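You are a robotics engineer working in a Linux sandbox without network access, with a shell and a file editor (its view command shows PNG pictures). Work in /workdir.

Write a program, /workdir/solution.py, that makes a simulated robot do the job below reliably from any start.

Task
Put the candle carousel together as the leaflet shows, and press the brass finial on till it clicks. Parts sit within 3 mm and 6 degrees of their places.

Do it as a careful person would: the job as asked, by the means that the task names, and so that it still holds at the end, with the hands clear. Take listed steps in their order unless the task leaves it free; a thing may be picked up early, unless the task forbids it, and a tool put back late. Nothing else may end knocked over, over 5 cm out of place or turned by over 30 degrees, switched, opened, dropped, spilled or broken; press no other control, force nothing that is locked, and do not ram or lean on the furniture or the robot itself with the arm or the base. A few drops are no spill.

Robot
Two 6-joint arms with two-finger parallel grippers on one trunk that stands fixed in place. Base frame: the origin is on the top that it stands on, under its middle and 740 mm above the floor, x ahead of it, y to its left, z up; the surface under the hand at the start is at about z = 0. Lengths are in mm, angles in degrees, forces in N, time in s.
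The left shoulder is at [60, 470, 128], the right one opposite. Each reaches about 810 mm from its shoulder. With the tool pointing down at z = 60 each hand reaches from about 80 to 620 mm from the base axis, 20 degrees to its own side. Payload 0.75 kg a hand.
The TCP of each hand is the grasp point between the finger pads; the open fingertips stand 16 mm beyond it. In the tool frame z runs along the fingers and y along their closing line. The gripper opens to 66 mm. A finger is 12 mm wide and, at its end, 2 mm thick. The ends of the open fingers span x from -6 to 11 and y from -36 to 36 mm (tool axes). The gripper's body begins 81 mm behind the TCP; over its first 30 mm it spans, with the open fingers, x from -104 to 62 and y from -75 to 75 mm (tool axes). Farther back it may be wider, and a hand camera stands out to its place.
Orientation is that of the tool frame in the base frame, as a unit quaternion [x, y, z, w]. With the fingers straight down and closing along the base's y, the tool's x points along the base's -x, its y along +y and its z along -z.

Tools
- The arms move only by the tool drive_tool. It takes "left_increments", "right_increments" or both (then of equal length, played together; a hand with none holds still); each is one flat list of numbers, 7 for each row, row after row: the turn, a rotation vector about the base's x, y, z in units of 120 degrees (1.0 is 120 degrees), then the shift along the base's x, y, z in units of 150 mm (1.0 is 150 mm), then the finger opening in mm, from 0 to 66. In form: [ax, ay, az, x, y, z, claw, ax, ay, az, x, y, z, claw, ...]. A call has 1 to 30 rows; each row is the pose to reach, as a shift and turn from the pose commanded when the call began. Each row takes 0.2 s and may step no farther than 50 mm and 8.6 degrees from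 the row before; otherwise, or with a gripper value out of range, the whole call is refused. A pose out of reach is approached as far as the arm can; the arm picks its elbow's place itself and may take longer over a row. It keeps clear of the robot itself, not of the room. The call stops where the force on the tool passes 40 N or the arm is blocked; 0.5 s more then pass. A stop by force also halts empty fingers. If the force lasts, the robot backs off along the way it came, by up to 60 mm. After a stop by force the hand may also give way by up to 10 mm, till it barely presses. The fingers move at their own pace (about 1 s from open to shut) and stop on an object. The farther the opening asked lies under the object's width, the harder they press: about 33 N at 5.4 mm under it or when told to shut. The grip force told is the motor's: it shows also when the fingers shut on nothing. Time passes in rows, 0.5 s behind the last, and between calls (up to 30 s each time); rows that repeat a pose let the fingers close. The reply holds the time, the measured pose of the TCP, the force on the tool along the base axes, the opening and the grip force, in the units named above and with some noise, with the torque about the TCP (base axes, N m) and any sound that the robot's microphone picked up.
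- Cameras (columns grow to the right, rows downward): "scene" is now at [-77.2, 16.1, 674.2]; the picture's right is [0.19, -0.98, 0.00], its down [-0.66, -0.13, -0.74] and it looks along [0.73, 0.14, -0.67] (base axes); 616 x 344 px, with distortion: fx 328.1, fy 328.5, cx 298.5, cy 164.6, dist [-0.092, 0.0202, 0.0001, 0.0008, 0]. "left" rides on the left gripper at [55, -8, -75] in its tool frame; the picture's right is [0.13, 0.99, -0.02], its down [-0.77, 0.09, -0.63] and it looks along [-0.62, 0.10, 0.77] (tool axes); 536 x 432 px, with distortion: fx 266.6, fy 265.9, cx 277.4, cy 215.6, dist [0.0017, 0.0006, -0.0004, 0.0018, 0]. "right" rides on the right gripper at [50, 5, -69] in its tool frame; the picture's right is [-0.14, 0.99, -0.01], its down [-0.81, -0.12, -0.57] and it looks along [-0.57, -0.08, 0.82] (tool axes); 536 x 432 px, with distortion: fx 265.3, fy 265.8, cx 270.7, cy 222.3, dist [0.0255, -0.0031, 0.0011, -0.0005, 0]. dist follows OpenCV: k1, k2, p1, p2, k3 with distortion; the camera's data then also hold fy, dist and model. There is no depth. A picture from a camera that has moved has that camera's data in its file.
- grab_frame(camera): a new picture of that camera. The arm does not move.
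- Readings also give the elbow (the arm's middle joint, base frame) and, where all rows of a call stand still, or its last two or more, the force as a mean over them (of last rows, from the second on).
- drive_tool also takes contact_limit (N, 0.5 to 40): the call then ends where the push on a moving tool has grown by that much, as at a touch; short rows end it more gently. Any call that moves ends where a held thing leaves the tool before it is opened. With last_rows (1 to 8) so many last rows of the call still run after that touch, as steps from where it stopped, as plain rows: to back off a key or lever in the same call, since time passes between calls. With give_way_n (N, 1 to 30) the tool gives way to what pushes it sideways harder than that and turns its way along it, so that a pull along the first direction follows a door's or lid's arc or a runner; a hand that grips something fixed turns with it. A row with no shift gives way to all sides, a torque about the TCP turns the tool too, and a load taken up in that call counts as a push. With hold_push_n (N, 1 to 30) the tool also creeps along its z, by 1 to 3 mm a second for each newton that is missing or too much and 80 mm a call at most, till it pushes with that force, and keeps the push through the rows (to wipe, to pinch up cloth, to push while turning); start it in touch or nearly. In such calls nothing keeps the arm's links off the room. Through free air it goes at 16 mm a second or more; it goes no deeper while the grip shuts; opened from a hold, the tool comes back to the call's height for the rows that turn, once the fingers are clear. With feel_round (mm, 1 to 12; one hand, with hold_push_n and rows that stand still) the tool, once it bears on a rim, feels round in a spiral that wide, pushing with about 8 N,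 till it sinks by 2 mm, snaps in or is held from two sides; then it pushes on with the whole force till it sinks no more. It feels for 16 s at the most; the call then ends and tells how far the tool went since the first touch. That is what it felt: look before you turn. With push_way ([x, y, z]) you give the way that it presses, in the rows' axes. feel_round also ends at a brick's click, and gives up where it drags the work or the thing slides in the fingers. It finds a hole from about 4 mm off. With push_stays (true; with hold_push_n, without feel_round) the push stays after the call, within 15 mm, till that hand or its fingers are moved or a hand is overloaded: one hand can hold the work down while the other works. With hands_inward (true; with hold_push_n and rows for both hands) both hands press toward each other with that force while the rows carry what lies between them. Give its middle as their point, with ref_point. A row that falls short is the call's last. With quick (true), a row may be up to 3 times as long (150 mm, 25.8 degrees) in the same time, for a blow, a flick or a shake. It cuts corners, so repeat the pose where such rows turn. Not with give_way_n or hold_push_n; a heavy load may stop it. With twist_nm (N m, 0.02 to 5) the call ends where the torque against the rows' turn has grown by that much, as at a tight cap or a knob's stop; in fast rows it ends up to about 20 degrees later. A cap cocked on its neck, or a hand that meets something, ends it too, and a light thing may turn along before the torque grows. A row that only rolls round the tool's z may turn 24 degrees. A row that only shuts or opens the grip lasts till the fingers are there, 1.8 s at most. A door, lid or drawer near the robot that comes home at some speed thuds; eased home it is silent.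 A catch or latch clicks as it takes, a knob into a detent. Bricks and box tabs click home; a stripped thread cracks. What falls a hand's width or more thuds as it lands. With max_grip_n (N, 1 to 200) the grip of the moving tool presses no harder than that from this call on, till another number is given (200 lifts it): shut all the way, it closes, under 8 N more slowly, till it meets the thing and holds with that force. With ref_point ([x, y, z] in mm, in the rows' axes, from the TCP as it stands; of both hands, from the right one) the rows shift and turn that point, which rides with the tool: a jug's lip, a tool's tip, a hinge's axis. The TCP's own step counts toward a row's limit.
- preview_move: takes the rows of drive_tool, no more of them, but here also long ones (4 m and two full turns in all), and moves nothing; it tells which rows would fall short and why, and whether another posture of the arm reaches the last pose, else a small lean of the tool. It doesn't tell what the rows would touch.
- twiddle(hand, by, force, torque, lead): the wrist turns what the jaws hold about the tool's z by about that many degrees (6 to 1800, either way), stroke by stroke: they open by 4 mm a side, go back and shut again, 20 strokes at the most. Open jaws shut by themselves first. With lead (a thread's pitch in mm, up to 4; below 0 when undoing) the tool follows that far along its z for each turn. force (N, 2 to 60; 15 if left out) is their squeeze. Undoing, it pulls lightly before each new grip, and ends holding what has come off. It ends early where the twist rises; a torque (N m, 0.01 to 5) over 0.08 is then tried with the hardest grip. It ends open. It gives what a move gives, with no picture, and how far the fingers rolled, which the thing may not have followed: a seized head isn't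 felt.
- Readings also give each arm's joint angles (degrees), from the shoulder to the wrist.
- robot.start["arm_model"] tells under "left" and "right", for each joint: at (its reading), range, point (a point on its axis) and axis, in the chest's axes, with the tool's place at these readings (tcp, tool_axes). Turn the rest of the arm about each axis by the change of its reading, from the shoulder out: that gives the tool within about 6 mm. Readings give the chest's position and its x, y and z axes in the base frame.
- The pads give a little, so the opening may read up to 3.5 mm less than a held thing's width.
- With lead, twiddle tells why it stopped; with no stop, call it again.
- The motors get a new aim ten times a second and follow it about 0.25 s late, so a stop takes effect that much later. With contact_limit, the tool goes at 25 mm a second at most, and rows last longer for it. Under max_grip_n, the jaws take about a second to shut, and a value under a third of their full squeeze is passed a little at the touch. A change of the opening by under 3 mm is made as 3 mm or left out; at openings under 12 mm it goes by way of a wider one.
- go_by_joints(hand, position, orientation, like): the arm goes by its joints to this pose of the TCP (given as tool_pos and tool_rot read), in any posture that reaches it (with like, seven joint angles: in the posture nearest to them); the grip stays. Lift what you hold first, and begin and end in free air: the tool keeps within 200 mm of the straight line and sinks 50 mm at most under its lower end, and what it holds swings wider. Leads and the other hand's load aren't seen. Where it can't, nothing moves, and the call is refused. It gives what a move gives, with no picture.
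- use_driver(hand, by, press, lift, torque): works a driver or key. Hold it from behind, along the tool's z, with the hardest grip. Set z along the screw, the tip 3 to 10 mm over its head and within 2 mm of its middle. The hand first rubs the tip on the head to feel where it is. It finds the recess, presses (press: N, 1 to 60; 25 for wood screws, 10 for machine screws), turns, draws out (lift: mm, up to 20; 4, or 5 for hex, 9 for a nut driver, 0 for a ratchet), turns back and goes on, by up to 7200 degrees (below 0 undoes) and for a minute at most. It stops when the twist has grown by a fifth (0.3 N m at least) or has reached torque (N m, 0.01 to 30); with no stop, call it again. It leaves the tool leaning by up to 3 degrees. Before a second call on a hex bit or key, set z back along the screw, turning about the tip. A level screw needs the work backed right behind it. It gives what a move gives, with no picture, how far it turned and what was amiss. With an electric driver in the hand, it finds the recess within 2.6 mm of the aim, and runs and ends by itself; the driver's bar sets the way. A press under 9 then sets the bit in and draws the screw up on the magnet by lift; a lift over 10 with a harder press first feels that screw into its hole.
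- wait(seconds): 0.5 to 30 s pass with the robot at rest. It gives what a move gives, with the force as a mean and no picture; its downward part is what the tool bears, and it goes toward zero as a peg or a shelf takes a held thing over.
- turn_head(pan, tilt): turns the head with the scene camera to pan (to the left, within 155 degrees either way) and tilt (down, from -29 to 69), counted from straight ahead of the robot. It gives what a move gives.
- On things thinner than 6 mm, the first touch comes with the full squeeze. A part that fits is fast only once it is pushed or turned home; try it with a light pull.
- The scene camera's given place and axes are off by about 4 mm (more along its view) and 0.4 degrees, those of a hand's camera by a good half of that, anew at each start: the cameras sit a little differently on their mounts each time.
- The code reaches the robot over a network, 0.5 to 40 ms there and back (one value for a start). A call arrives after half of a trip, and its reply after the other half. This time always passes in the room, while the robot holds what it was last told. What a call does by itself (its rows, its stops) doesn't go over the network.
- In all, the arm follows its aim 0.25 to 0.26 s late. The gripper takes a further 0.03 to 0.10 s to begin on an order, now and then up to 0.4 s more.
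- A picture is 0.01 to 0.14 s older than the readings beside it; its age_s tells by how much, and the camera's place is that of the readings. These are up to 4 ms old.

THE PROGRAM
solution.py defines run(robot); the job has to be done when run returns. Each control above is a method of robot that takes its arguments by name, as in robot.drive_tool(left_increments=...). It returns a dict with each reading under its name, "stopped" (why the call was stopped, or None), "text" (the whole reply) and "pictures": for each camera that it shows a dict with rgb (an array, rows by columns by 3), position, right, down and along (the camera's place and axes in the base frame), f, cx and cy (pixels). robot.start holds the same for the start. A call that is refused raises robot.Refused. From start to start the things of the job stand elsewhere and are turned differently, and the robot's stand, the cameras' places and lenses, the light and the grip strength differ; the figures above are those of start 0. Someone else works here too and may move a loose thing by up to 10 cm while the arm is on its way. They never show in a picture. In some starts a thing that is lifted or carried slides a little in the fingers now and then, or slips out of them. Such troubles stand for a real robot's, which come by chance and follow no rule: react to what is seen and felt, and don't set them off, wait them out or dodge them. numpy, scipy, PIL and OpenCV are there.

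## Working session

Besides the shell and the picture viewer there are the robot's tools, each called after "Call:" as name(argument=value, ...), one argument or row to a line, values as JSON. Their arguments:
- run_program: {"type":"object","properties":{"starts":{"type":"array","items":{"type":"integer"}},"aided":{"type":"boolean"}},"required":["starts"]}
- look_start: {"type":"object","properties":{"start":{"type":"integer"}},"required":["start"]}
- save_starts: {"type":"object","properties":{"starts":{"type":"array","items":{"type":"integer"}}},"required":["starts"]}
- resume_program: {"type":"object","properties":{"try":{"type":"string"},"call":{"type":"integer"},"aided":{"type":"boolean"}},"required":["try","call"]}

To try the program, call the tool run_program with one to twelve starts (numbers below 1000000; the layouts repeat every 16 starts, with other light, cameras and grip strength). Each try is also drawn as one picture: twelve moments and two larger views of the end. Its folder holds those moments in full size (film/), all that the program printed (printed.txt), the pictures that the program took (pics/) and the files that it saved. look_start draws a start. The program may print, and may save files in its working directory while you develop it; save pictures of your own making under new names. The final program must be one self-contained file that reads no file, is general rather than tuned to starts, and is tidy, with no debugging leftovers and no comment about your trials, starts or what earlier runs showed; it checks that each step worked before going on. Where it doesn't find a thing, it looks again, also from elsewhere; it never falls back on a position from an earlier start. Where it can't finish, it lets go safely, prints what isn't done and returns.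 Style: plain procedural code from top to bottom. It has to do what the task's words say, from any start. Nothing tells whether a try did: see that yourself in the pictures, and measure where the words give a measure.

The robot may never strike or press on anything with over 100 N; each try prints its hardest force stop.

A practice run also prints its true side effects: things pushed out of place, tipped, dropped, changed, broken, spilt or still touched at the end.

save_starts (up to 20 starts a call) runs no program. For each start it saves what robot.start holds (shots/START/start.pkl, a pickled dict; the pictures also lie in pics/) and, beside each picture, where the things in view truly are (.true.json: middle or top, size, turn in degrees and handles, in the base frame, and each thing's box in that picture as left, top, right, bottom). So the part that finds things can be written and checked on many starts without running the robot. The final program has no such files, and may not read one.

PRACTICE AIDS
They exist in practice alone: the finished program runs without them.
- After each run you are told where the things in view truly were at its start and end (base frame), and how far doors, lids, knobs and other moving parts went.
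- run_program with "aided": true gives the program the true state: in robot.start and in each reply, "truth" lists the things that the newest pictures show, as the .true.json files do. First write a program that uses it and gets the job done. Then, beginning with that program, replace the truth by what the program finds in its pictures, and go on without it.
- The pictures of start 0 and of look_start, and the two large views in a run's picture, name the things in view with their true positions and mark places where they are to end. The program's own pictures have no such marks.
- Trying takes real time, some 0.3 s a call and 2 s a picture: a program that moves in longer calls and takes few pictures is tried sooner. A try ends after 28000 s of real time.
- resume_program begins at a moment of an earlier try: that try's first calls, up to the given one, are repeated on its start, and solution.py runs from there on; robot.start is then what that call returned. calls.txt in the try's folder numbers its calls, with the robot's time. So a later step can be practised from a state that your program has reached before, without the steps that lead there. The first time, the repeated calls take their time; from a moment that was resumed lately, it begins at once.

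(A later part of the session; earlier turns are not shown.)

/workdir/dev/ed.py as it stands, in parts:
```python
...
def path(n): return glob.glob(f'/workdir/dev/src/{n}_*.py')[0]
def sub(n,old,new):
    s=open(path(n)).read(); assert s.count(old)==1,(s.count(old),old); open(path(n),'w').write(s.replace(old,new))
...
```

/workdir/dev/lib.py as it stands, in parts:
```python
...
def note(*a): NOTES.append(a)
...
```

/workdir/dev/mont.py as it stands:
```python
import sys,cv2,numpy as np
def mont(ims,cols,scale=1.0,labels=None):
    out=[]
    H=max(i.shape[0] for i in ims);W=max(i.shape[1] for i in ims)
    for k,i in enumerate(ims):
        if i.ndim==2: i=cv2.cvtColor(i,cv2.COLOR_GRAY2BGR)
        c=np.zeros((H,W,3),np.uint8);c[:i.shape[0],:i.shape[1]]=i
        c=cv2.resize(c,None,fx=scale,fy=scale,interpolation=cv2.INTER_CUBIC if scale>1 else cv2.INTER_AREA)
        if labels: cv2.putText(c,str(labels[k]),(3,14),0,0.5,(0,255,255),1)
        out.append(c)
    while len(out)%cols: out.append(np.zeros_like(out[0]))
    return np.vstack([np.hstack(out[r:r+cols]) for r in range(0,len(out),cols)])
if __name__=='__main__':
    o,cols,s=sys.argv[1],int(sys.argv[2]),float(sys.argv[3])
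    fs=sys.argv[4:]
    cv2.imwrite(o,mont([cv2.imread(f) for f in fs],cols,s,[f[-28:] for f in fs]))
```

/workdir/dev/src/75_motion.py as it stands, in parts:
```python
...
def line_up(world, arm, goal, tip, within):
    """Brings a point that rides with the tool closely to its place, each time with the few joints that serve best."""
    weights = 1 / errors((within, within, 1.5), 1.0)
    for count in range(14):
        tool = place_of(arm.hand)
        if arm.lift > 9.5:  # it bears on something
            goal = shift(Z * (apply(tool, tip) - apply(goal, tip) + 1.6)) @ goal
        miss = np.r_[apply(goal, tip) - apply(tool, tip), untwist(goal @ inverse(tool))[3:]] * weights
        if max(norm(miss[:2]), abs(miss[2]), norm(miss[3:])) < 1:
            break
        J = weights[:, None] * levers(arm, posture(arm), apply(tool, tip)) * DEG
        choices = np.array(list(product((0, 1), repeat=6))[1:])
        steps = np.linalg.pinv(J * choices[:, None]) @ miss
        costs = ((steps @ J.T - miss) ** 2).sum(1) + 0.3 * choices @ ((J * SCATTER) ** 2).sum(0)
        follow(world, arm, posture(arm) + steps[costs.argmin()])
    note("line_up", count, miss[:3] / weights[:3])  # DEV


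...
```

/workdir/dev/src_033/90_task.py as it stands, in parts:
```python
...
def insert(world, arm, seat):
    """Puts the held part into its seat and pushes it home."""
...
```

View /workdir/tmp/a.png

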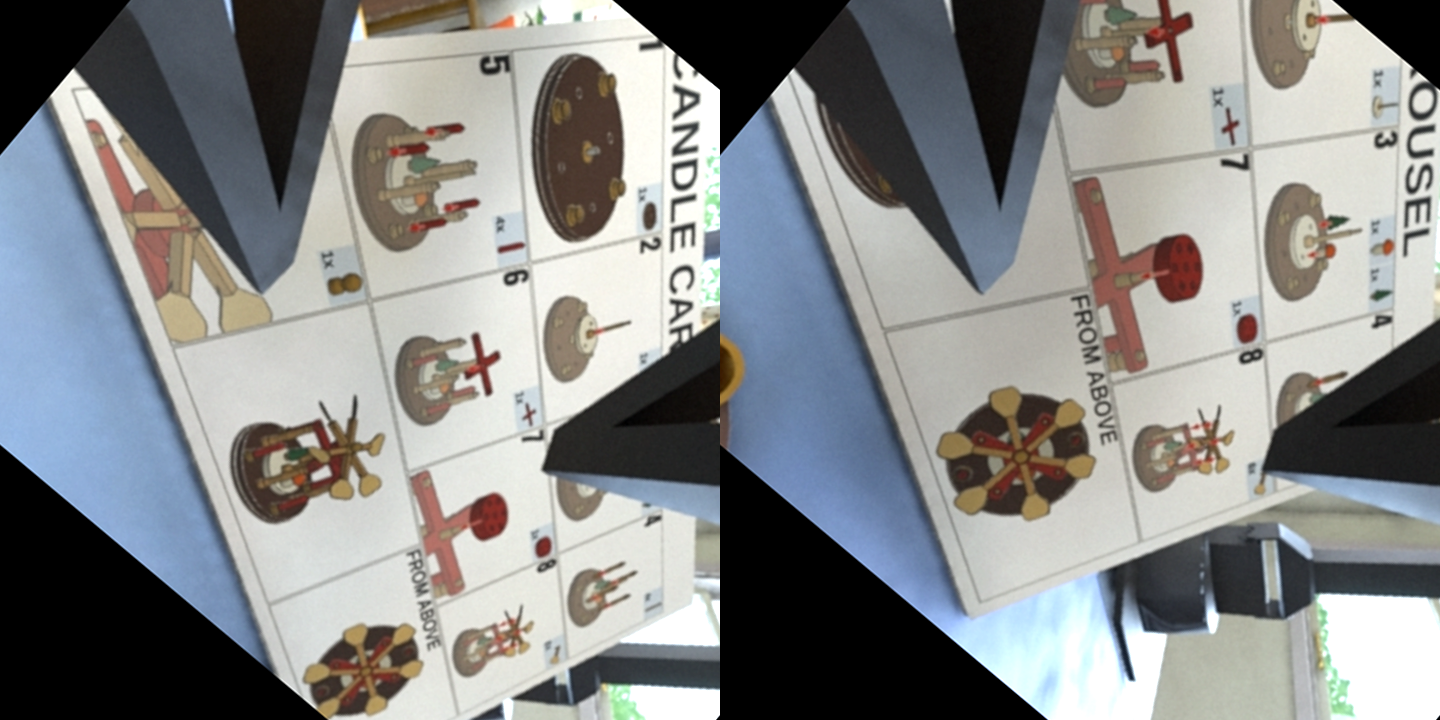

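```bash
cd /workdir && python3 - <<'E'
import sys; sys.path.insert(0,'dev')
from ed import *
sub(75,'for count in range(14):','for _ in range(14):')
sub(75,'note("line_up", count,','note("line_up", _,')
E
bash dev/mk.sh final; cat dev/src/25_parts.py dev/src/40_estimate.py | grep -v '# DEV$'
```

```text
2276 solution.py
# ---------------------------------------------------------------- the things of the job, at their nominal size

def base_shape():
    cup = [(12.9, 24), (12.9, 26.2), (9.5, 28.2), (9.5, 37.1), (10.5, 39.2)]
    return shape(lathe([(102, 0), (105, 3), (105, 11), (101.9, 11.2), (101.9, 24)], WALNUT),
                 lathe([(11.9, 24), (11.9, 26.2)], BRASS), lathe([(4, 26.2), (4, 40), (2.7, 44.1)], GREY),
                 *(lathe(cup, BRASS, at) for at in spokes(4) * 86.1),
                 *(hole(8.27, at + Z * 39.2) for at in spokes(4) * 86.1),
                 *(hole(5.38, at + Z * 24) for at in spokes(4, 0.5) * 66.55))


def spindle_shape():
    return shape(lathe([(47, 0), (47, 11.6)], WHITE), lathe([(10.8, 11.6), (10.8, 21.7), (4.8, 29.7)], WOOD),
                 lathe([(4.8, 29.7), (4.8, 124), (3.35, 124), (3.35, 150.5), (1.5, 152)], BRASS),
                 hole(4.3, X * 30.5 + Z * 11.6), hole(4.3, Z * 11.6 - X * 30.5), hole(4.2, 0 * Z, -Z))


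def toadstool_shape():
    return shape(lathe([(3.45, 0), (4.05, 1), (4.05, 9.4), (9.2, 9.4), (9.2, 15), (7.3, 37)], WHITE),
                 lathe([(13.9, 37), (13.9, 40.2), (12.6, 43.7), (8.9, 49.2), (1.3, 53)], ORANGE))


def tree_shape():
    return shape(lathe([(3.3, 0), (4, 1), (4, 9.5), (8, 9.5), (8, 12.6), (4.1, 13.8), (4.1, 19.5)], WOOD),
                 lathe([(13, 19.5), (13, 22.4), (8.2, 35.6), (10.5, 35.6), (5.2, 49.7), (7.5, 49.7), (0.7, 70)], GREEN))


def pillar_shape():
    half = [(3.7, 0), (5, 1.8), (5, 12), (8.95, 12), (8.95, 20.1), (7, 23), (8.45, 27.7), (6.6, 35.7)]
    return shape(lathe([*half, (8.7, 64.5), *((r, 129 - z) for r, z in half[::-1])], WOOD))


def candle_shape():
    return shape(lathe([(6, 0), (7.05, 1.2), (7.05, 63.1), (3.1, 70.5)], RED))


def cross_shape():
    end = [(75.7, -11), (79, -7.7), (79, 7.7), (75.7, 11)]
    return shape(*(prism(end + [(-x, -y) for x, y in end], 0, 7.7, RED, turn(Z, a)) for a in (0, 90)),
                 *(hole(radius, at + Z * z, facing) for z, facing in ((0, -Z), (7.7, Z))
                   for radius, at in zip((6.2, 5.8, 5.8, 5.8, 5.8), (0 * Z, *spokes(4) * 66.55))))


def hub_shape():
    faces = (shift(Z * 15.7), turn(X, 180))
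    return shape(lathe([(26.5, 0), (26.5, 15.7)], RED), hole(3.7, Z * 15.7), hole(3.7, 0 * Z, -Z),
                 *(square_hole(3.37, face @ turn(Z, a) @ shift(X * 17.7)) for face in faces for a in range(0, 360, 60)))


def vane_shape():
    side = [(52.5, 7.7), (73.9, 23.1), (82, 24.2), (94, 23), (99.7, 15.5)]
    return shape(box((-4.3, 53.9), (-5.72, 5.72), (0, 11.55), WOOD), box((-2.84, 2.84), (-2.84, 2.84), (-14.1, 0), WOOD),
                 prism([(x, -y) for x, y in side] + side[::-1], -1.16, 1.16, WOOD, shift(Z * 5.6) @ turn(X, 29.2)))


def finial_shape():
    return shape(lathe([(9.3, 0), (9.3, 8.3), (5.9, 15.2), (9.3, 19.4), (10.7, 25.6), (9.35, 31.2), (5.3, 35.2),
                        (1, 37.2)], BRASS), hole(4, 0 * Z, -Z))


def tray_shape(xs, ys, *fittings):
    rims = [box(span, ys, (8.3, 12), WOOD) for span in ((xs[0], xs[0] + 4), (xs[1] - 4, xs[1]))]
    rims += [box(xs, span, (8.3, 12), WOOD) for span in ((ys[0], ys[0] + 4), (ys[1] - 4, ys[1]))]
    return shape(box(xs, ys, (0, 8), WOOD), *rims, *fittings, pitch=4)


def pillar_tray_shape():
    return tray_shape((-34, 269), (-39.3, 219.5), *(box((x - 12, x + 12), (-26, 206), (8.3, 21), WOOD) for x in (0, 65)),
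                      *(box((130, 250), (y - 3.8, y + 3.8), (8.3, 18), WOOD) for y in (122, 182)))


def vane_tray_shape():
    return tray_shape((-129.5, 171.5), (-91.7, 165),
                      *(box((x + a, x + b), (-83.5, 83.5), (8.3, 25.8), WOOD)
                        for x in (0, 145) for a, b in ((-10, 10), (-51.7, -44.2))),
                      *(box((x - 12, x + 12), (123, 147), (8.3, 18), WOOD) for x in (-95, -30)))


def leaflet_shape():
    return shape(box((-189, 0), (-211, 211), (0, 2), WHITE), box((-3, 0), (-211, 211), (2, 300), WHITE, turn(Y, -30)),
                 *(prism([(-182, 2), (-4, 2), (-126, 211)], -1, 1, WHITE, shift(Y * y) @ turn(X, 90))
                   for y in (-125, 125)), pitch=10)


def fingers_shape():
    """The outline of the wide open fingers, as the hand's own camera sees it."""
    pieces, facing = [], unit([0.6, 0, -0.8])
    for side in (1, -1):
        a, b, c, d, e = corners = np.array([(-21.49, 38.58, -40), (-1.26, 32.87, 15.61), (8.61, 32.87, 15.61),
                                            (8.61, 35.1, 15.61), (14.66, 48.78, -15)]) * [1, side, 1]
        edges = [line(*ends, facing, facing, outward, CREASE, GREY)
                 for ends, outward in (((a, b), -Y * side), ((b, c), -Y * side), ((d, e), X))]
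        pieces.append((np.vstack(edges), [((corners + corners.mean(0)) / 2, GREY)]))
    return shape(*pieces)


SHAPES = {"base": base_shape, "pillar tray": pillar_tray_shape, "vane tray": vane_tray_shape, "leaflet": leaflet_shape,
          "spindle": spindle_shape, "toadstool": toadstool_shape, "tree": tree_shape, "pillar": pillar_shape,
          "candle": candle_shape, "cross": cross_shape, "hub": hub_shape, "vane": vane_shape, "finial": finial_shape,
          "fingers": fingers_shape}
FIXED_SIZE = ("leaflet", "fingers")
FURNITURE = ("base", "pillar tray", "vane tray", "leaflet")
STEPS = (("spindle", 1), ("tree", 1), ("toadstool", 1), ("pillar", 4), ("candle", 4), ("cross", 1), ("hub", 1),
         ("vane", 6), ("finial", 1))

# The ways in which things can rest; parts are laid down in the first.
RESTS = {name: turn(Y, tilts) for name, tilts in (
    ("spindle", (0, 107)), ("toadstool", (81, 0, 152)), ("tree", (100, 0)), ("pillar", (90, 0)), ("candle", (90, 0)),
    ("hub", (0, 90)), ("finial", (87, 0)), *((name, (0,)) for name in ("cross", *FURNITURE)))}
RESTS["vane"] = turn(Y, (10, 0, -15, 0, 0, -6)) @ turn(X, (-29, 0, -20, 165, 134, -72))

# Where each part belongs: what carries it, its poses there, and how far it slides in.
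CUPS = spokes(4) * 86.1 + Z * 26.2
FIGURE_HOLES = ("spindle", shift([(30.5, 0, 2.2), (-30.5, 0, 2.2)]), 9.4)
HOMES = {"spindle": ("base", shift([Z * 26.2]), 17.9), "toadstool": FIGURE_HOLES, "tree": FIGURE_HOLES,
         "pillar": ("base", shift(spokes(4, 0.5) * 66.55 + Z * 12), 12),
         "candle": ("base", shift(CUPS), 13),
         "cross": ("base", shift([Z * 129]) @ turn(Z, 45), 49.2), "hub": ("spindle", shift([Z * 124]), 28),
         "vane": ("hub", turn(Z, range(0, 360, 60)) @ shift([17.7, 0, 15.7]), 14.1),
         "finial": ("spindle", shift([Z * 140]), 12)}
LOCKED_BY = {"spindle": "cross", "pillar": "cross", "cross": "hub", "hub": "finial"}
FIGURE_BLOCKS = ("vane tray", shift([(-95, 135, 8.6), (-30, 135, 8.6)]), 9.4)
RACKS = {"toadstool": FIGURE_BLOCKS, "tree": FIGURE_BLOCKS,
         "pillar": ("pillar tray", shift([(0, 60 * k, 9) for k in range(4)]), 12),
         "candle": ("pillar tray", shift([(65, 60 * k, 8) for k in range(4)]), 13),
         "vane": ("vane tray", shift([(x, 62 * k, 26) for x in (0, 145) for k in (-1, 0, 1)]) @ turn(Z, 180), 14.1)}


# ---------------------------------------------------------------- where everything is
# One Kalman filter holds the kit's size and six errors for each thing: the parts, the table, the arms' joints,
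# the cameras and the places from which the last pictures were taken. A thing's pose is given in its parent's frame.

SLOTS, KEPT_VIEWS = 52, 16
HEAD = np.array([-77.0, 0, 674])


def new_thing(world, name, parent=None, pose=np.eye(4), mm=0.0, degrees=0.0):
    first = 1 + 6 * len(world.things)
    thing = Record(name=name, slot=slice(first, first + 6), shape=world.shapes.get(name), known=False,
                   seat=None, setbacks=0, misses=0, sureness=0, haunts=[])
    world.things.append(thing)
    put(world, thing, parent, pose, mm, degrees)
    return thing


def errors(mm, degrees):
    return np.r_[np.ones(3) * mm, np.ones(3) * degrees * DEG]


def put(world, thing, parent, pose, mm=0.0, degrees=0.0):
    """Forgets what was known of a thing's pose and starts anew."""
    thing.parent, thing.pose = parent, pose
    world.spread[thing.slot] = world.spread[:, thing.slot] = 0
    world.spread[thing.slot, thing.slot] = np.diag(errors(mm, degrees) ** 2)


def place_of(thing):
    return thing.pose if thing.parent is None else place_of(thing.parent) @ thing.pose


def middle_of(thing):
    return apply(place_of(thing), thing.shape.middle)


def posture(arm):
    return arm.reading + arm.offsets


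def leverage(world, thing):
    """How each error in the filter moves a thing in the room."""
    J = np.zeros((6, len(world.spread)))
    while thing is not None:
        if thing.name in SHOULDERS:
            J[:, thing.slot] = levers(thing, posture(thing), 0 * Z)
        else:
            J[:, thing.slot] = adjoint(place_of(thing))
        thing = thing.parent
    return J


def attach(world, thing, parent):
    """Lets a thing ride with another parent from where it is."""
    T = place_of(thing)
    F = adjoint(inverse(T)) @ (leverage(world, thing) - leverage(world, parent))
    world.spread[thing.slot] = F @ world.spread
    world.spread[:, thing.slot] = world.spread @ F.T
    thing.parent, thing.pose = parent, T if parent is None else inverse(place_of(parent)) @ T


def loosen(world, thing, mm, degrees, frame=None):
    """Allows that a thing has shifted and turned, in the given frame or else about its middle along the room's axes."""
    A = adjoint(inverse(place_of(thing)) @ (shift(middle_of(thing)) if frame is None else frame))
    world.spread[thing.slot, thing.slot] += A * errors(mm, degrees) ** 2 @ A.T


def correct(world, change):
    """Takes the estimated errors out of the size and the poses."""
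    world.size *= 1 + change[0]
    for name, form in world.shapes.items():
        if name not in FIXED_SIZE:
            for field in ("point", "offsets", "centres", "radii", "corners", "skin", "middle", "radius"):
                setattr(form, field, getattr(form, field) * (1 + change[0]))
    for thing, step in zip(world.things, twist(change[1:].reshape(-1, 6))):
        if thing.name in SHOULDERS:
            thing.offsets = thing.offsets + change[thing.slot] / DEG
            thing.pose = frames(thing, posture(thing))[-1]
        else:
            thing.pose = thing.pose @ step


def tool_reading(reply, name):
    return twist([*reply[name + "_tool_pos"], *Rotation.from_quat(reply[name + "_tool_rot"]).as_rotvec()])


def camera_reading(picture):
    axes = np.array([picture["right"], picture["down"], picture["along"]]).T
    return twist([*picture["position"], *Rotation.from_matrix(axes).as_rotvec()])


def take_readings(world, reply):
    """Listens, and follows the arms. A hand's small error of its own fades and comes anew as the arm travels."""
    world.clicked |= bool(re.search("heard.*(snap|click)", reply["text"]))
    for arm in world.arms:
        joints = np.delete(reply[arm.name + "_joint angles"], 2) * arm.signs
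        finer = solve(arm, tool_reading(reply, arm.name), 1 if joints[4] > 0 else -1)
        if abs(finer - joints).max() < 1:
            joints = finer
        kept, slot = np.exp(-norm(joints - arm.reading) / 60), arm.hand.slot
        arm.reading, arm.gap, arm.lift = joints, reply[arm.name + "_finger_gap"], reply[arm.name + "_contact_force"][2]
        arm.pose = frames(arm, posture(arm))[-1]
        arm.hand.pose = twist(untwist(arm.hand.pose) * kept)
        world.spread[slot] *= kept
        world.spread[:, slot] *= kept
        world.spread[slot, slot] += np.diag(errors(0.3, 0.1) ** 2) * (1 - kept ** 2)


def new_world(robot, seed):
    world = Record(robot=robot, shapes={name: make() for name, make in SHAPES.items()}, size=1.0, things=[], arms=[],
                   spread=np.zeros((1 + 6 * SLOTS,) * 2), views=[], table_edges=[], hunches={}, clicked=False,
                   random=np.random.default_rng(seed))
    world.spread[0, 0] = 0.045 ** 2
    world.table = new_thing(world, "table", mm=(0, 0, 8), degrees=(0.05, 0.05, 0))
    world.head = new_thing(world, "head", None, shift(HEAD), 4, 0.4)
    reply = robot.wait(seconds=0.5)
    for name, signs in (("left", (-1, 1, 1, -1, 1, -1)), ("right", (1,) * 6)):
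        foot = new_thing(world, "foot", mm=(5, 3, 2.5), degrees=(0.3, 0.3, 0))
        arm = new_thing(world, name, foot, mm=np.array([0.8, 0.35, 0.35]) * DEG, degrees=2.3)
        arm.signs, arm.reading, arm.offsets, arm.load = np.array(signs), np.zeros(6), np.zeros(6), None
        arm.lags, arm.claw = np.zeros((2, 6)), 66.0
        arm.hand = new_thing(world, "hand", arm)
        arm.lens = Record(picture=robot.grab_frame(camera=name)["pictures"][name])
        mount = inverse(tool_reading(reply, name)) @ camera_reading(arm.lens.picture)
        arm.camera = new_thing(world, "camera", arm.hand, mount, 2.5, 0.3)
        arm.fingers = new_thing(world, "fingers", arm.hand)
        world.arms.append(arm)
    world.parts = [new_thing(world, name, world.table) for name, count in STEPS for _ in range(count)]
    world.bodies = [new_thing(world, name, world.table) for name in FURNITURE] + world.parts
    take_readings(world, reply)
    for arm in world.arms:
        arm.aim = arm.reading
    return world


def forget(world, body):
    """Marks a thing as lost; its last known place is kept as a hint for the search."""
    body.haunts.append(middle_of(body) * [1, 1, 0])
    attach(world, body, world.table)
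    body.known, body.seat = False, None


def named(world, name):
    return [body for body in world.bodies if body.name == name]


def fitted(world, *names):
    """The parts of these names, or of any, that are in their places."""
    return [part for part in world.parts if part.seat and (part.name in names or not names)]


def loose(world, name):
    return [part for part in named(world, name) if part.known and not part.seat and part.parent.name != "hand"]


def seat_pose(seat):
    return place_of(seat.carrier) @ seat.pose


def seats(world, name, table):
    """The places for a kind of part, from HOMES or RACKS, at the kit's size."""
    if name not in table:
        return []
    carrier, poses, depth = table[name]
    return [Record(carrier=body, pose=shift(pose[:3, 3] * (world.size - 1)) @ pose, depth=depth * world.size)
            for body in named(world, carrier) if body.known for pose in poses]
```

```bash
cd /workdir && cp -r dev/src dev/src_034 && cp solution.py dev/final_034.py && md5sum solution.py
```

```text
c46ca9a91143367f465a09c65a800293  solution.py
```

Call:
run_program(
  starts=[177,178,179,180,181,182,183,184],
)

```text
start 177: the program ran to its end; ended at 1882 s after 1337 calls; force stops 0; side effects: none; picture: runs/034_start177/film.png
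truly, at the start (base frame, mm): carousel base middle [453.0, 30.0, 15.0], turned 81.0 degrees; turned pillar middle [344.0, -333.0, 69.0], turned 83.0 degrees; little candle middle [411.0, -341.0, 38.0], turned 83.0 degrees; turned pillar middle [351.0, -270.0, 69.0], turned 83.0 degrees; little candle middle [419.0, -279.0, 38.0], turned 83.0 degrees; turned pillar middle [359.0, -208.0, 69.0], turned 83.0 degrees; little candle middle [426.0, -216.0, 38.0], turned 83.0 degrees; turned pillar middle [367.0, -146.0, 69.0], turned 140.0 degrees; spindle turntable middle [543.0, -334.0, 80.0], turned 83.0 degrees; top cross middle [560.0, -199.0, 15.0], turned 83.0 degrees; little fir tree middle [646.0, 407.0, 37.0], turned -32.0 degrees; toadstool middle [525.0, 482.0, 20.0], turned -12.0 degrees; vane hub middle [416.0, 503.0, 1.0], turned 15.0 degrees; carousel vane middle [460.0, 183.0, 22.0], turned -177.0 degrees; carousel vane middle [471.0, 268.0, 22.0], turned -178.0 degrees; carousel vane middle [469.0, 333.0, 22.0], turned -178.0 degrees
truly, at the end (base frame, mm): carousel base middle [415.0, 16.0, 15.0], turned -26.0 degrees; turned pillar middle [480.0, 39.0, 72.0], turned -120.0 degrees; little candle middle [496.0, -23.0, 57.0], turned 39.0 degrees; turned pillar middle [350.0, -8.0, 72.0], turned -120.0 degrees; little candle middle [377.0, -65.0, 57.0], turned -156.0 degrees; turned pillar middle [392.0, 81.0, 72.0], turned -177.0 degrees; little candle middle [334.0, 55.0, 56.0], turned 38.0 degrees; turned pillar middle [438.0, -49.0, 72.0], turned 9.0 degrees; little candle middle [454.0, 96.0, 57.0], turned 126.0 degrees; spindle turntable middle [415.0, 16.0, 99.0], turned 115.0 degrees; top cross middle [415.0, 16.0, 131.0], turned 65.0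 degrees; little fir tree middle [428.0, -13.0, 58.0], turned 119.0 degrees; toadstool middle [401.0, 46.0, 49.0], turned 115.0 degrees; vane hub middle [415.0, 16.0, 158.0], turned 124.0 degrees; carousel vane middle [346.0, 11.0, 167.0], turned -176.0 degrees; carousel vane middle [446.0, 78.0, 167.0], turned 64.0 degrees
The carousel is complete, with the finial pressed home.

start 178: the program ran to its end; ended at 1750 s after 1286 calls; force stops 0; side effects: none; picture: runs/034_start178/film.png
truly, at the start (base frame, mm): carousel base middle [466.0, -62.0, 11.0], turned 91.0 degrees; turned pillar middle [423.0, -436.0, 61.0], turned 87.0 degrees; little candle middle [485.0, -440.0, 32.0], turned 87.0 degrees; turned pillar middle [426.0, -379.0, 61.0], turned 87.0 degrees; little candle middle [488.0, -382.0, 32.0], turned 87.0 degrees; turned pillar middle [429.0, -321.0, 61.0], turned 87.0 degrees; little candle middle [491.0, -325.0, 32.0], turned 87.0 degrees; turned pillar middle [432.0, -264.0, 61.0], turned 87.0 degrees; little candle middle [494.0, -267.0, 32.0], turned 87.0 degrees; spindle turntable middle [606.0, -425.0, 71.0], turned 87.0 degrees; top cross middle [612.0, -301.0, 11.0], turned 87.0 degrees; little fir tree middle [441.0, 321.0, 31.0], turned 137.0 degrees; toadstool middle [392.0, 372.0, 15.0], turned 65.0 degrees; vane hub middle [659.0, 416.0, -2.0], turned -111.0 degrees; carousel vane middle [494.0, 115.0, 17.0], turned -179.0 degrees; carousel vane middle [492.0, 175.0, 17.0], turned -179.0 degrees
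truly, at the end (base frame, mm): carousel base middle [444.0, -42.0, 11.0], turned -20.0 degrees; turned pillar middle [387.0, -70.0, 63.0], turned 20.0 degrees; little candle middle [416.0, -120.0, 49.0], turned -5.0 degrees; turned pillar middle [417.0, 15.0, 63.0], turned -74.0 degrees; little candle middle [522.0, -70.0, 49.0], turned 69.0 degrees; turned pillar middle [472.0, -100.0, 63.0], turned 77.0 degrees; little candle middle [472.0, 36.0, 49.0], turned 110.0 degrees; turned pillar middle [502.0, -15.0, 63.0], turned -94.0 degrees; little candle middle [367.0, -15.0, 49.0], turned 20.0 degrees; spindle turntable middle [444.0, -42.0, 88.0], turned 100.0 degrees; top cross middle [445.0, -42.0, 118.0], turned 161.0 degrees; little fir tree middle [449.0, -71.0, 50.0], turned -172.0 degrees; toadstool middle [439.0, -13.0, 42.0], turned -147.0 degrees; vane hub middle [444.0, -42.0, 142.0], turned -118.0 degrees; carousel vane middle [381.0, -44.0, 151.0], turned -178.0 degrees; carousel vane middle [415.0, -98.0, 151.0], turned -118.0 degrees
The carousel is complete, with the finial pressed home.

start 179: the program ran to its end; ended at 1646 s after 1114 calls; force stops 0; side effects: none; picture: runs/034_start179/film.png
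truly, at the start (base frame, mm): carousel base middle [442.0, -65.0, 15.0], turned 75.0 degrees; turned pillar middle [324.0, -430.0, 67.0], turned 83.0 degrees; little candle middle [390.0, -437.0, 37.0], turned 83.0 degrees; turned pillar middle [331.0, -369.0, 67.0], turned 83.0 degrees; little candle middle [397.0, -376.0, 37.0], turned 83.0 degrees; turned pillar middle [338.0, -308.0, 67.0], turned 83.0 degrees; little candle middle [404.0, -315.0, 37.0], turned 83.0 degrees; turned pillar middle [345.0, -247.0, 67.0], turned -177.0 degrees; little candle middle [391.0, -255.0, 37.0], turned 119.0 degrees; spindle turntable middle [520.0, -430.0, 78.0], turned 83.0 degrees; top cross middle [535.0, -297.0, 15.0], turned 83.0 degrees; little fir tree middle [580.0, 291.0, 36.0], turned -41.0 degrees; toadstool middle [417.0, 312.0, 28.0], turned -68.0 degrees; vane hub middle [512.0, 401.0, 0.0], turned -139.0 degrees; carousel vane middle [426.0, 112.0, 22.0], turned -32.0 degrees; carousel vane middle [439.0, 174.0, 21.0], turned 169.0 degrees
truly, at the end (base frame, mm): carousel base middle [420.0, -53.0, 15.0], turned 41.0 degrees; turned pillar middle [426.0, 15.0, 70.0], turned -138.0 degrees; little candle middle [487.0, 4.0, 55.0], turned 30.0 degrees; turned pillar middle [489.0, -59.0, 70.0], turned -69.0 degrees; little candle middle [363.0, 14.0, 55.0], turned -178.0 degrees; turned pillar middle [352.0, -48.0, 70.0], turned 137.0 degrees; turned pillar middle [416.0, -121.0, 70.0], turned 48.0 degrees; little candle middle [355.0, -110.0, 55.0], turned 130.0 degrees; spindle turntable middle [421.0, -53.0, 96.0], turned -177.0 degrees; top cross middle [421.0, -53.0, 128.0], turned 41.0 degrees; little fir tree middle [452.0, -51.0, 57.0],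 turned 130.0 degrees; toadstool middle [389.0, -56.0, 48.0], turned 54.0 degrees; vane hub middle [421.0, -53.0, 155.0], turned 118.0 degrees; carousel vane middle [389.0, 7.0, 164.0], turned 118.0 degrees; carousel vane middle [457.0, 4.0, 164.0], turned 58.0 degrees; carousel vane middle [452.0, -113.0, 164.0], turned -62.0 degrees
The carousel is complete, with the finial pressed home.

start 180: the program ran to its end; ended at 2422 s after 1430 calls; force stops 0; side effects: none; picture: runs/034_start180/film.png
truly, at the start (base frame, mm): carousel base middle [469.0, -103.0, 21.0], turned 76.0 degrees; turned pillar middle [361.0, -460.0, 72.0], turned 87.0 degrees; little candle middle [425.0, -463.0, 42.0], turned 87.0 degrees; turned pillar middle [364.0, -400.0, 72.0], turned 87.0 degrees; little candle middle [428.0, -404.0, 42.0], turned 87.0 degrees; turned pillar middle [367.0, -340.0, 72.0], turned 87.0 degrees; little candle middle [432.0, -344.0, 42.0], turned 87.0 degrees; turned pillar middle [370.0, -281.0, 72.0], turned 87.0 degrees; little candle middle [435.0, -284.0, 42.0], turned 87.0 degrees; spindle turntable middle [551.0, -448.0, 82.0], turned 87.0 degrees; top cross middle [558.0, -319.0, 21.0], turned 87.0 degrees; little fir tree middle [437.0, 377.0, 34.0], turned -142.0 degrees; toadstool middle [375.0, 377.0, 25.0], turned -137.0 degrees; vane hub middle [528.0, 365.0, 7.0], turned -75.0 degrees; carousel vane middle [508.0, 59.0, 27.0], turned 19.0 degrees; carousel vane middle [455.0, 134.0, 27.0], turned -178.0 degrees
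truly, at the end (base frame, mm): carousel base middle [418.0, -91.0, 21.0], turned 22.0 degrees; turned pillar middle [357.0, -66.0, 75.0], turned -166.0 degrees; little candle middle [417.0, -505.0, 42.0], turned 93.0 degrees; turned pillar middle [443.0, -30.0, 75.0], turned -166.0 degrees; little candle middle [414.0, -445.0, 42.0], turned 93.0 degrees; turned pillar middle [479.0, -117.0, 75.0], turned -63.0 degrees; little candle middle [408.0, -389.0, 42.0], turned 96.0 degrees; turned pillar middle [392.0, -152.0, 75.0], turned -39.0 degrees; little candle middle [339.0, -123.0, 61.0], turned -140.0 degrees; spindle turntable middle [418.0, -91.0, 100.0], turned -20.0 degrees; top cross middle [534.0, -347.0, 21.0], turned 93.0 degrees; little fir tree middle [447.0, -102.0, 61.0], turned -158.0 degrees; toadstool middle [389.0, -81.0, 53.0], turned 62.0 degrees; vane hub middle [528.0, 365.0, 7.0], turned -75.0 degrees; carousel vane middle [508.0, 59.0, 27.0], turned 19.0 degrees; carousel vane middle [455.0, 134.0, 27.0], turned -178.0 degrees
Looking again, as the pillar is not where it was.
Looking again, as no grip reaches the candle.
Looking again, as the candle was not found.
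Looking again, as the candle was not found.
Looking again, as the candle was not found.
Looking again, as the candle was not found.
Looking again, as the left arm has no free way.
Looking again, as the candle was not found.
Looking again, as the candle is not where it was.
Looking again, as no grip reaches the candle.
Looking again, as the candle was not found.
Looking again, as the candle was not found.
Looking again, as no grip reaches the candle.
Not fitted: candle, candle, candle, cross, hub, vane, vane, vane, vane, vane, vane, finial.

start 181: the program ran to its end; ended at 1584 s after 1124 calls; force stops 0; side effects: none; picture: runs/034_start181/film.png
truly, at the start (base frame, mm): carousel base middle [416.0, -99.0, 18.0], turned 84.0 degrees; turned pillar middle [326.0, -457.0, 70.0], turned 86.0 degrees; little candle middle [392.0, -462.0, 40.0], turned 86.0 degrees; turned pillar middle [331.0, -397.0, 70.0], turned 86.0 degrees; little candle middle [396.0, -401.0, 40.0], turned 86.0 degrees; turned pillar middle [335.0, -336.0, 70.0], turned 86.0 degrees; little candle middle [400.0, -341.0, 40.0], turned 86.0 degrees; turned pillar middle [339.0, -276.0, 70.0], turned 48.0 degrees; little candle middle [385.0, -274.0, 40.0], turned -90.0 degrees; spindle turntable middle [519.0, -449.0, 81.0], turned 86.0 degrees; top cross middle [529.0, -318.0, 18.0], turned 86.0 degrees; little fir tree middle [471.0, 231.0, 39.0], turned -5.0 degrees; toadstool middle [447.0, 354.0, 23.0], turned -176.0 degrees; vane hub middle [574.0, 353.0, 4.0], turned -64.0 degrees; carousel vane middle [419.0, 66.0, 25.0], turned 173.0 degrees; carousel vane middle [426.0, 128.0, 25.0], turned 174.0 degrees
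truly, at the end (base frame, mm): carousel base middle [416.0, -99.0, 18.0], turned 84.0 degrees; turned pillar middle [469.0, -57.0, 73.0], turned 99.0 degrees; little candle middle [425.0, -13.0, 58.0], turned 14.0 degrees; turned pillar middle [364.0, -142.0, 73.0], turned -103.0 degrees; little candle middle [407.0, -185.0, 58.0], turned 10.0 degrees; turned pillar middle [374.0, -47.0, 73.0], turned 171.0 degrees; turned pillar middle [459.0, -151.0, 73.0], turned -100.0 degrees; little candle middle [329.0, -90.0, 58.0], turned -150.0 degrees; spindle turntable middle [416.0, -99.0, 99.0], turned 33.0 degrees; top cross middle [417.0, -99.0, 130.0], turned 85.0 degrees; little fir tree middle [442.0, -82.0, 59.0], turned 34.0 degrees; toadstool middle [389.0, -116.0, 51.0], turned -71.0 degrees; vane hub middle [416.0, -99.0, 156.0], turned 59.0 degrees; carousel vane middle [483.0, -100.0, 165.0], turned -1.0 degrees; carousel vane middle [450.0, -42.0, 165.0], turned 59.0 degrees; carousel vane middle [382.0, -156.0, 165.0], turned -121.0 degrees
The carousel is complete, with the finial pressed home.

start 182: the program ran to its end; ended at 1734 s after 1191 calls; force stops 0; side effects: none; picture: runs/034_start182/film.png
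truly, at the start (base frame, mm): carousel base middle [466.0, -40.0, 15.0], turned 91.0 degrees; turned pillar middle [414.0, -400.0, 67.0], turned 94.0 degrees; little candle middle [478.0, -396.0, 37.0], turned 94.0 degrees; turned pillar middle [410.0, -341.0, 67.0], turned 94.0 degrees; little candle middle [474.0, -336.0, 37.0], turned 94.0 degrees; turned pillar middle [406.0, -281.0, 67.0], turned 94.0 degrees; little candle middle [470.0, -276.0, 37.0], turned 94.0 degrees; turned pillar middle [401.0, -221.0, 67.0], turned -70.0 degrees; little candle middle [466.0, -217.0, 37.0], turned -145.0 degrees; spindle turntable middle [601.0, -366.0, 77.0], turned 94.0 degrees; top cross middle [592.0, -236.0, 15.0], turned 94.0 degrees; little fir tree middle [614.0, 459.0, 28.0], turned 147.0 degrees; toadstool middle [440.0, 428.0, 20.0], turned -71.0 degrees; vane hub middle [532.0, 427.0, 1.0], turned -162.0 degrees; carousel vane middle [463.0, 142.0, 22.0], turned -7.0 degrees; carousel vane middle [424.0, 216.0, 22.0], turned -176.0 degrees
truly, at the end (base frame, mm): carousel base middle [431.0, -10.0, 15.0], turned -11.0 degrees; turned pillar middle [486.0, 27.0, 70.0], turned -109.0 degrees; little candle middle [515.0, -26.0, 55.0], turned 93.0 degrees; turned pillar middle [376.0, -47.0, 70.0], turned -91.0 degrees; little candle middle [415.0, -94.0, 55.0], turned -99.0 degrees; turned pillar middle [468.0, -64.0, 70.0], turned 162.0 degrees; little candle middle [447.0, 74.0, 55.0], turned -6.0 degrees; turned pillar middle [394.0, 45.0, 70.0], turned -21.0 degrees; little candle middle [347.0, 6.0, 55.0], turned 172.0 degrees; spindle turntable middle [431.0, -10.0, 95.0], turned 119.0 degrees; top cross middle [431.0, -10.0, 126.0], turned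 169.0 degrees; little fir tree middle [446.0, -37.0, 56.0], turned -127.0 degrees; toadstool middle [417.0, 17.0, 48.0], turned -49.0 degrees; vane hub middle [431.0, -10.0, 152.0], turned 60.0 degrees; carousel vane middle [399.0, 48.0, 160.0], turned 120.0 degrees; carousel vane middle [365.0, -10.0, 160.0], turned 180.0 degrees
The carousel is complete, with the finial pressed home.

start 183: the program ran to its end; ended at 2542 s after 1642 calls; force stops 0; side effects: none; picture: runs/034_start183/film.png
truly, at the start (base frame, mm): carousel base middle [475.0, 95.0, 15.0], turned 85.0 degrees; turned pillar middle [391.0, -282.0, 65.0], turned 92.0 degrees; little candle middle [455.0, -279.0, 36.0], turned 92.0 degrees; turned pillar middle [389.0, -224.0, 65.0], turned 92.0 degrees; little candle middle [452.0, -221.0, 36.0], turned 92.0 degrees; turned pillar middle [387.0, -165.0, 65.0], turned 92.0 degrees; little candle middle [450.0, -163.0, 36.0], turned 92.0 degrees; turned pillar middle [384.0, -107.0, 65.0], turned 92.0 degrees; little candle middle [427.0, -94.0, 36.0], turned 45.0 degrees; spindle turntable middle [575.0, -253.0, 75.0], turned 92.0 degrees; top cross middle [570.0, -126.0, 15.0], turned 92.0 degrees; little fir tree middle [320.0, 450.0, 36.0], turned -95.0 degrees; toadstool middle [440.0, 452.0, 27.0], turned -45.0 degrees; vane hub middle [421.0, 568.0, 2.0], turned 46.0 degrees; carousel vane middle [411.0, 266.0, 22.0], turned -172.0 degrees; carousel vane middle [403.0, 326.0, 22.0], turned -172.0 degrees
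truly, at the end (base frame, mm): carousel base middle [389.0, 57.0, 15.0], turned -158.0 degrees; turned pillar middle [364.0, -2.0, 68.0], turned 129.0 degrees; little candle middle [312.0, 26.0, 54.0], turned 114.0 degrees; turned pillar middle [414.0, 117.0, 68.0], turned 132.0 degrees; little candle middle [420.0, -21.0, 54.0], turned -143.0 degrees; turned pillar middle [330.0, 83.0, 68.0], turned 90.0 degrees; little candle middle [357.0, 135.0, 54.0], turned -11.0 degrees; turned pillar middle [449.0, 32.0, 68.0], turned -69.0 degrees; little candle middle [467.0, 89.0, 54.0], turned -132.0 degrees; spindle turntable middle [389.0, 57.0, 93.0], turned 163.0 degrees; top cross middle [389.0, 57.0, 123.0], turned 112.0 degrees; little fir tree middle [360.0, 66.0, 55.0], turned 28.0 degrees; toadstool middle [418.0, 49.0, 47.0], turned -59.0 degrees; vane hub middle [389.0, 57.0, 148.0], turned 64.0 degrees; carousel vane middle [453.0, 62.0, 157.0], turned 4.0 degrees; carousel vane middle [417.0, 115.0, 157.0], turned 64.0 degrees
Looking again, as the finial was not found.
Looking again, as the finial was not found.
Looking again, as the finial was not found.
Looking again, as the finial was not found.
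Looking again, as the finial was not found.
Looking again, as the finial was not found.
Looking again, as the finial was not found.
Looking again, as the finial was not found.
Looking again, as the finial was not found.
Not fitted: finial.

start 184: the program ran to its end; ended at 1758 s after 1174 calls; force stops 0; side effects: none; picture: runs/034_start184/film.png
truly, at the start (base frame, mm): carousel base middle [463.0, -82.0, 13.0], turned 76.0 degrees; turned pillar middle [328.0, -432.0, 61.0], turned 83.0 degrees; little candle middle [388.0, -439.0, 33.0], turned 83.0 degrees; turned pillar middle [335.0, -377.0, 61.0], turned 83.0 degrees; little candle middle [395.0, -384.0, 33.0], turned 83.0 degrees; turned pillar middle [341.0, -321.0, 61.0], turned 83.0 degrees; little candle middle [401.0, -328.0, 33.0], turned 83.0 degrees; turned pillar middle [348.0, -266.0, 61.0], turned 83.0 degrees; little candle middle [408.0, -273.0, 33.0], turned 83.0 degrees; spindle turntable middle [506.0, -433.0, 70.0], turned 83.0 degrees; top cross middle [520.0, -312.0, 13.0], turned 83.0 degrees; little fir tree middle [488.0, 394.0, 25.0], turned 163.0 degrees; toadstool middle [409.0, 385.0, 17.0], turned -129.0 degrees; vane hub middle [620.0, 381.0, 0.0], turned -40.0 degrees; carousel vane middle [445.0, 123.0, 19.0], turned 177.0 degrees; carousel vane middle [449.0, 181.0, 19.0], turned 177.0 degrees
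truly, at the end (base frame, mm): carousel base middle [409.0, -25.0, 13.0], turned -26.0 degrees; turned pillar middle [468.0, -4.0, 64.0], turned -93.0 degrees; little candle middle [481.0, -60.0, 50.0], turned 71.0 degrees; turned pillar middle [429.0, -83.0, 64.0], turned 76.0 degrees; little candle middle [444.0, 47.0, 50.0], turned -31.0 degrees; turned pillar middle [388.0, 34.0, 64.0], turned 92.0 degrees; little candle middle [374.0, -97.0, 50.0], turned -106.0 degrees; turned pillar middle [350.0, -44.0, 64.0], turned -118.0 degrees; little candle middle [337.0, 10.0, 50.0], turned 161.0 degrees; spindle turntable middle [409.0, -25.0, 87.0], turned -69.0 degrees; top cross middle [409.0, -25.0, 116.0], turned -116.0 degrees; little fir tree middle [420.0, -51.0, 51.0], turned 69.0 degrees; toadstool middle [398.0, 2.0, 43.0], turned -84.0 degrees; vane hub middle [409.0, -25.0, 140.0], turned 4.0 degrees; carousel vane middle [470.0, -20.0, 148.0], turned 4.0 degrees; carousel vane middle [382.0, -80.0, 148.0], turned -116.0 degrees
Looking again, as the vane is not where it was put.
The carousel is complete, with the finial pressed home.
```

```bash
cd /workdir; cat dev/replay.py; cat dev/lib.py; ls runs/034_start180/pics | wc -l; cat runs/034_start180/pics/$(ls runs/034_start180/pics | grep json | sed -n 30p)
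```

```text
# replay.py RUN [last call]: re-runs the run's own solution.py on its recorded replies; dumps world at fetch/deliver/lead/snapshots into RUN/w/
import os; os.environ['OMP_NUM_THREADS']=os.environ['OPENBLAS_NUM_THREADS']='1'
import sys,pickle,glob,cv2,numpy as np,types
cv2.setNumThreads(1)
d=glob.glob(f'/workdir/runs/{sys.argv[1]}')[0]; last=int(sys.argv[2]) if len(sys.argv)>2 else 99999
f=open(d+'/replies.pkl','rb'); R=[]
while True:
    try: R.append(pickle.load(f))
    except EOFError: break
os.makedirs(d+'/w',exist_ok=True); os.chdir(d+'/w')
class Refused(Exception): pass
n=0; off=0
P=sorted((p for p in glob.glob(d+'/pics/*.png') if '/000_' not in p),key=lambda p:int(p.split('/')[-1].split('_')[0]))
def call(name):
    def c(**kw):
        global n,off
        if n>=min(last,len(R)): print('done',n); sys.exit()
        nm,k,r=R[n]; n+=1
        if nm!=name: print('DIVERGED',n,nm,name); sys.exit()
        for key in k:
            if not isinstance(k[key],str) and (np.shape(k[key])!=np.shape(kw.get(key)) or not np.allclose(k[key],kw[key],atol=.02)):
                off+=1
                if off<4: print('differs',n,key)
        if isinstance(r,str): raise Refused(r)
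        if name=='grab_frame':
            cam=kw['camera']; p=P.pop(0); assert cam in p.split('/')[-1]; r['pictures'][cam].update(rgb=cv2.imread(p)[...,::-1].copy(),file=p)
        return r
    return c
robot=types.SimpleNamespace(start={},Refused=Refused,**{k:call(k) for k in('drive_tool','go_by_joints','grab_frame','wait','turn_head')})
g={'__name__':'sol'}; exec(compile(open(d+'/solution.py').read(),'sol','exec'),g)
def dump(world,tag,views=(),part=None):
    r,world.robot=world.robot,None; rep,world.reply=world.reply,None
    keep=[(v.light,v.grain,v.colours,v.picture) for v in world.views]; sh={k:dict(vars(s)) for k,s in world.shapes.items()}; lens=[a.lens.picture for a in world.arms]
    slim=lambda p:{k:x for k,x in p.items() if k!='rgb'}
    for v in world.views: v.light=v.grain=v.colours=None; v.picture=slim(v.picture)
    for a in world.arms: a.lens.picture=slim(a.lens.picture)
    for s in world.shapes.values(): vars(s).clear()
    world.subject=part
    pickle.dump((world,list(views)),open(f'{n:04d}_{tag}_{part.name if part else ""}.pkl','wb')); world.robot,world.reply=r,rep
    for v,k in zip(world.views,keep): v.light,v.grain,v.colours,v.picture=k
    for a,p in zip(world.arms,lens): a.lens.picture=p
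    for k,s in world.shapes.items(): vars(s).update(sh[k])
g['snapshot']=dump; g['dump']=lambda w,tag,views=():dump(w,tag+'0',views)
cp=g['checkpoint']; g['checkpoint']=lambda w:(cp(w),dump(w,'step'))
g['run'](robot); print('finished',n,'differences',off)
# dev: load the program's sources + helpers
import sys,glob,pickle,json,time,os,copy
os.environ.setdefault('OMP_NUM_THREADS','1'); os.environ.setdefault('OPENBLAS_NUM_THREADS','1')
sys.path.insert(0,'/workdir/dev')
for f in sorted(glob.glob('/workdir/dev/src/*.py')): exec(compile(open(f).read(),f,'exec'))
from mont import mont
np.set_printoptions(precision=2,suppress=True,linewidth=170); cv2.setNumThreads(1)
SC=np.array([0.9702, 1.0955, 1.0056, 1.0739, 1.0433, 1.0585, 1.0462, 1.0195, 0.9737, 1.0246, 0.9927, 1.0282, 1.0179, 0.9927, 1.023, 0.9702])*.9535
def survey_log(s): return pickle.load(open(glob.glob(f'/workdir/runs/00[78]_start{s}/log.pkl')[0],'rb'))
TN={'carousel base':'base','spindle turntable':'spindle','toadstool':'toadstool','little fir tree':'tree','turned pillar':'pillar','little candle':'candle','top cross':'cross','vane hub':'hub','carousel vane':'vane'}
def truth(s):
    out=[]
    for f in glob.glob(f'/workdir/shots/{s}/pics/*.true.json')+glob.glob(f'/workdir/shots/{s+16}/pics/*.true.json'):
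        for t in json.load(open(f))['things']:
            t['name']=TN.get(t['name'],t['name'])
            if not any(o['name']==t['name'] and norm(np.array(o['centre'])-t['centre'])<3 for o in out): out.append(t)
    return out
def draw(world,view,things=None,k=1.0,crop=None,size=300,dots=True):
    im=np.ascontiguousarray(view.picture['rgb'][...,::-1]); H,W=im.shape[:2]; mid=np.array([W/2,H/2]); out=(int(W*k),int(H*k))
    if crop is not None:
        Q=apply(inverse(place_of(view)),np.array(crop[0],float)); mid=project(view,Q); k=size/(2*crop[1]*view.picture['f']/max(Q[2],30)); out=(size,size)
    if view.arm is not None: k=-k
    A=np.array([[k,0,out[0]/2-k*mid[0]],[0,k,out[1]/2-k*mid[1]]]); im=cv2.warpAffine(im,A,out,flags=cv2.INTER_CUBIC)
    im=np.clip(im*(235/max(np.percentile(im,99),60)),0,255).astype(np.uint8)
    for t in (things or [b for b in world.bodies if b.known]) if dots else ():
        uv=project(view,apply(inverse(place_of(view))@place_of(t),t.shape.point[showing(world,view,t)]))
        for p in uv: cv2.circle(im,tuple(((A@np.r_[p,1])*16).round().astype(int).tolist()),10,(255,0,0) if t.name[-4:] in('tray','flet') else (0,255,0),-1,cv2.LINE_AA,4)
    return im
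def out(ims,cols,name='a',**kw): cv2.imwrite(f'/workdir/tmp/{name}.png',mont(ims,cols,**kw))
NOTES=[]
def note(*a): NOTES.append(a)
def fmt(a): return ' '.join(f'{x:.2f}' if isinstance(x,(float,np.floating)) else str(x) for x in a)
COL={GREEN:(60,160,60),ORANGE:(0,140,255),RED:(50,50,200),WALNUT:(50,60,90),WHITE:(235,235,235),BRASS:(30,170,200),WOOD:(120,170,210),GREY:(128,128,128)}
def load(s):
    return pickle.load(open(f'/workdir/tmp/world{s}.pkl','rb'))
def ortho(w,az=0,el=90,mid=(480,0,0),k=.6,size=(700,330),bulk=None,only=None):
    im=np.full((size[1],size[0],3),(200,170,150),np.uint8); R=(turn(Z,az)@turn(Y,el))[:3,:3]  # x=view dir
    P=[];C=[];Rr=[]
    for b in w.bodies:
        if b.known and (only is None or b.name in only):
            p=apply(place_of(b),b.shape.skin); c=np.array([COL[i] for i in b.shape.paint])*(0.75 if 'tray' in b.name else 1)*(0.8+0.2*np.sin(p[:,2:]/6)); P.append(p);C.append(c);Rr.append(np.full(len(p),6 if b.name=='leaflet' else 2.4 if 'tray' in b.name else 1.3))
    if bulk is not None: P.append(bulk[:,:3]);C.append(np.full((len(bulk),3),60)+np.random.default_rng(0).integers(0,50,(len(bulk),1)));Rr.append(bulk[:,3])
    P=(np.vstack(P)-mid)@R;C=np.vstack(C);Rr=np.hstack(Rr)
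    for i in np.argsort(-P[:,0]): cv2.circle(im,(int((size[0]/2-k*P[i,1])*16),int((size[1]/2-k*P[i,2])*16)),int(Rr[i]*k*16),C[i].tolist(),-1,cv2.LINE_AA,4)
    return im
def fresh(s):
    """planner test world from the old search results"""
    o=load(s); st=o.robot.start; w=new_world(Record(wait=lambda **k:st,grab_frame=lambda camera:st),0); w.robot=None; correct(w,np.r_[o.size-1,np.zeros(6*SLOTS)]); w.table.pose=o.table.pose; w.table_edges=o.table_edges
    for b,c in zip(*(sorted(x.bodies,key=lambda b:b.name) for x in (w,o))):
        b.pose,b.known=c.pose,c.known
        if b.name=='vane' and b.pose[2,2]<0: b.pose=b.pose@shift(Z*5.7)@turn(X,180)@shift(-Z*5.7)
    if s in(2,12): w.bodies[1].pose=w.bodies[1].pose@shift(X*65*w.size)
    for b in w.parts:
        if b.name in('pillar','candle') and b.pose[2,2]<.9: b.known=False
    for b in w.parts:
        if not b.known:
            b.pose=inverse(w.table.pose)@seat_pose(free_seats(w,b.name,RACKS)[0]) if b.name in RACKS else shift([560,520,9])@turn(Z,170)@turn(Y,87); b.known=True
    for a in w.arms: a.reading=np.array([0,-35,128,0,72,0.]); a.pose=frames(a,posture(a))[-1]
    return w
def undump(pattern):
    w,views=pickle.load(open(sorted(glob.glob(f'/workdir/runs/{pattern}*.pkl'))[0],'rb'))
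    for v in w.views: v.colours={}; developed(v)
    patch(w)
    return w,views
def snapshot(*a): pass
def dump(*a): pass
_SH={}
def moment(pattern):
    """world and views from a replay dump: moment('023_start120/w/1089_held')"""
    f=pattern if pattern.startswith('/') else sorted(glob.glob(f'/workdir/runs/{pattern}*.pkl'))[0]
    w,views=pickle.load(open(f,'rb'))
    if not _SH: _SH.update({k:make() for k,make in SHAPES.items()})
    for k,s in w.shapes.items():
        vars(s).update(vars(_SH[k]))
        if k not in FIXED_SIZE:
            for field in ("point","offsets","centres","radii","corners","skin","middle","radius"): setattr(s,field,getattr(s,field)*w.size)
    for v in w.views+[a.lens for a in w.arms]: v.picture['rgb']=cv2.imread(v.picture['file'])[...,::-1].copy()
    for v in views: v.colours={}; developed(v)
    patch(w)
    return w,views
def patch(w):
    vars(w).setdefault('hunches',{})
    for t in w.things: vars(t).setdefault('sureness',0); vars(t).setdefault('haunts',[])
1122
{"position": [-82.2, 2.6, 663.3], "right": [0.034, -0.9994, 0.0], "down": [-0.7648, -0.026, -0.6438], "along": [0.6434, 0.0219, -0.7652], "f": 326.5, "cx": 322.3, "cy": 169.6, "fy": 326.8, "dist": [-0.083, 0.0179, -0.0001, -0.0008, 0], "model": "radial", "age_s": 0.05}
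```

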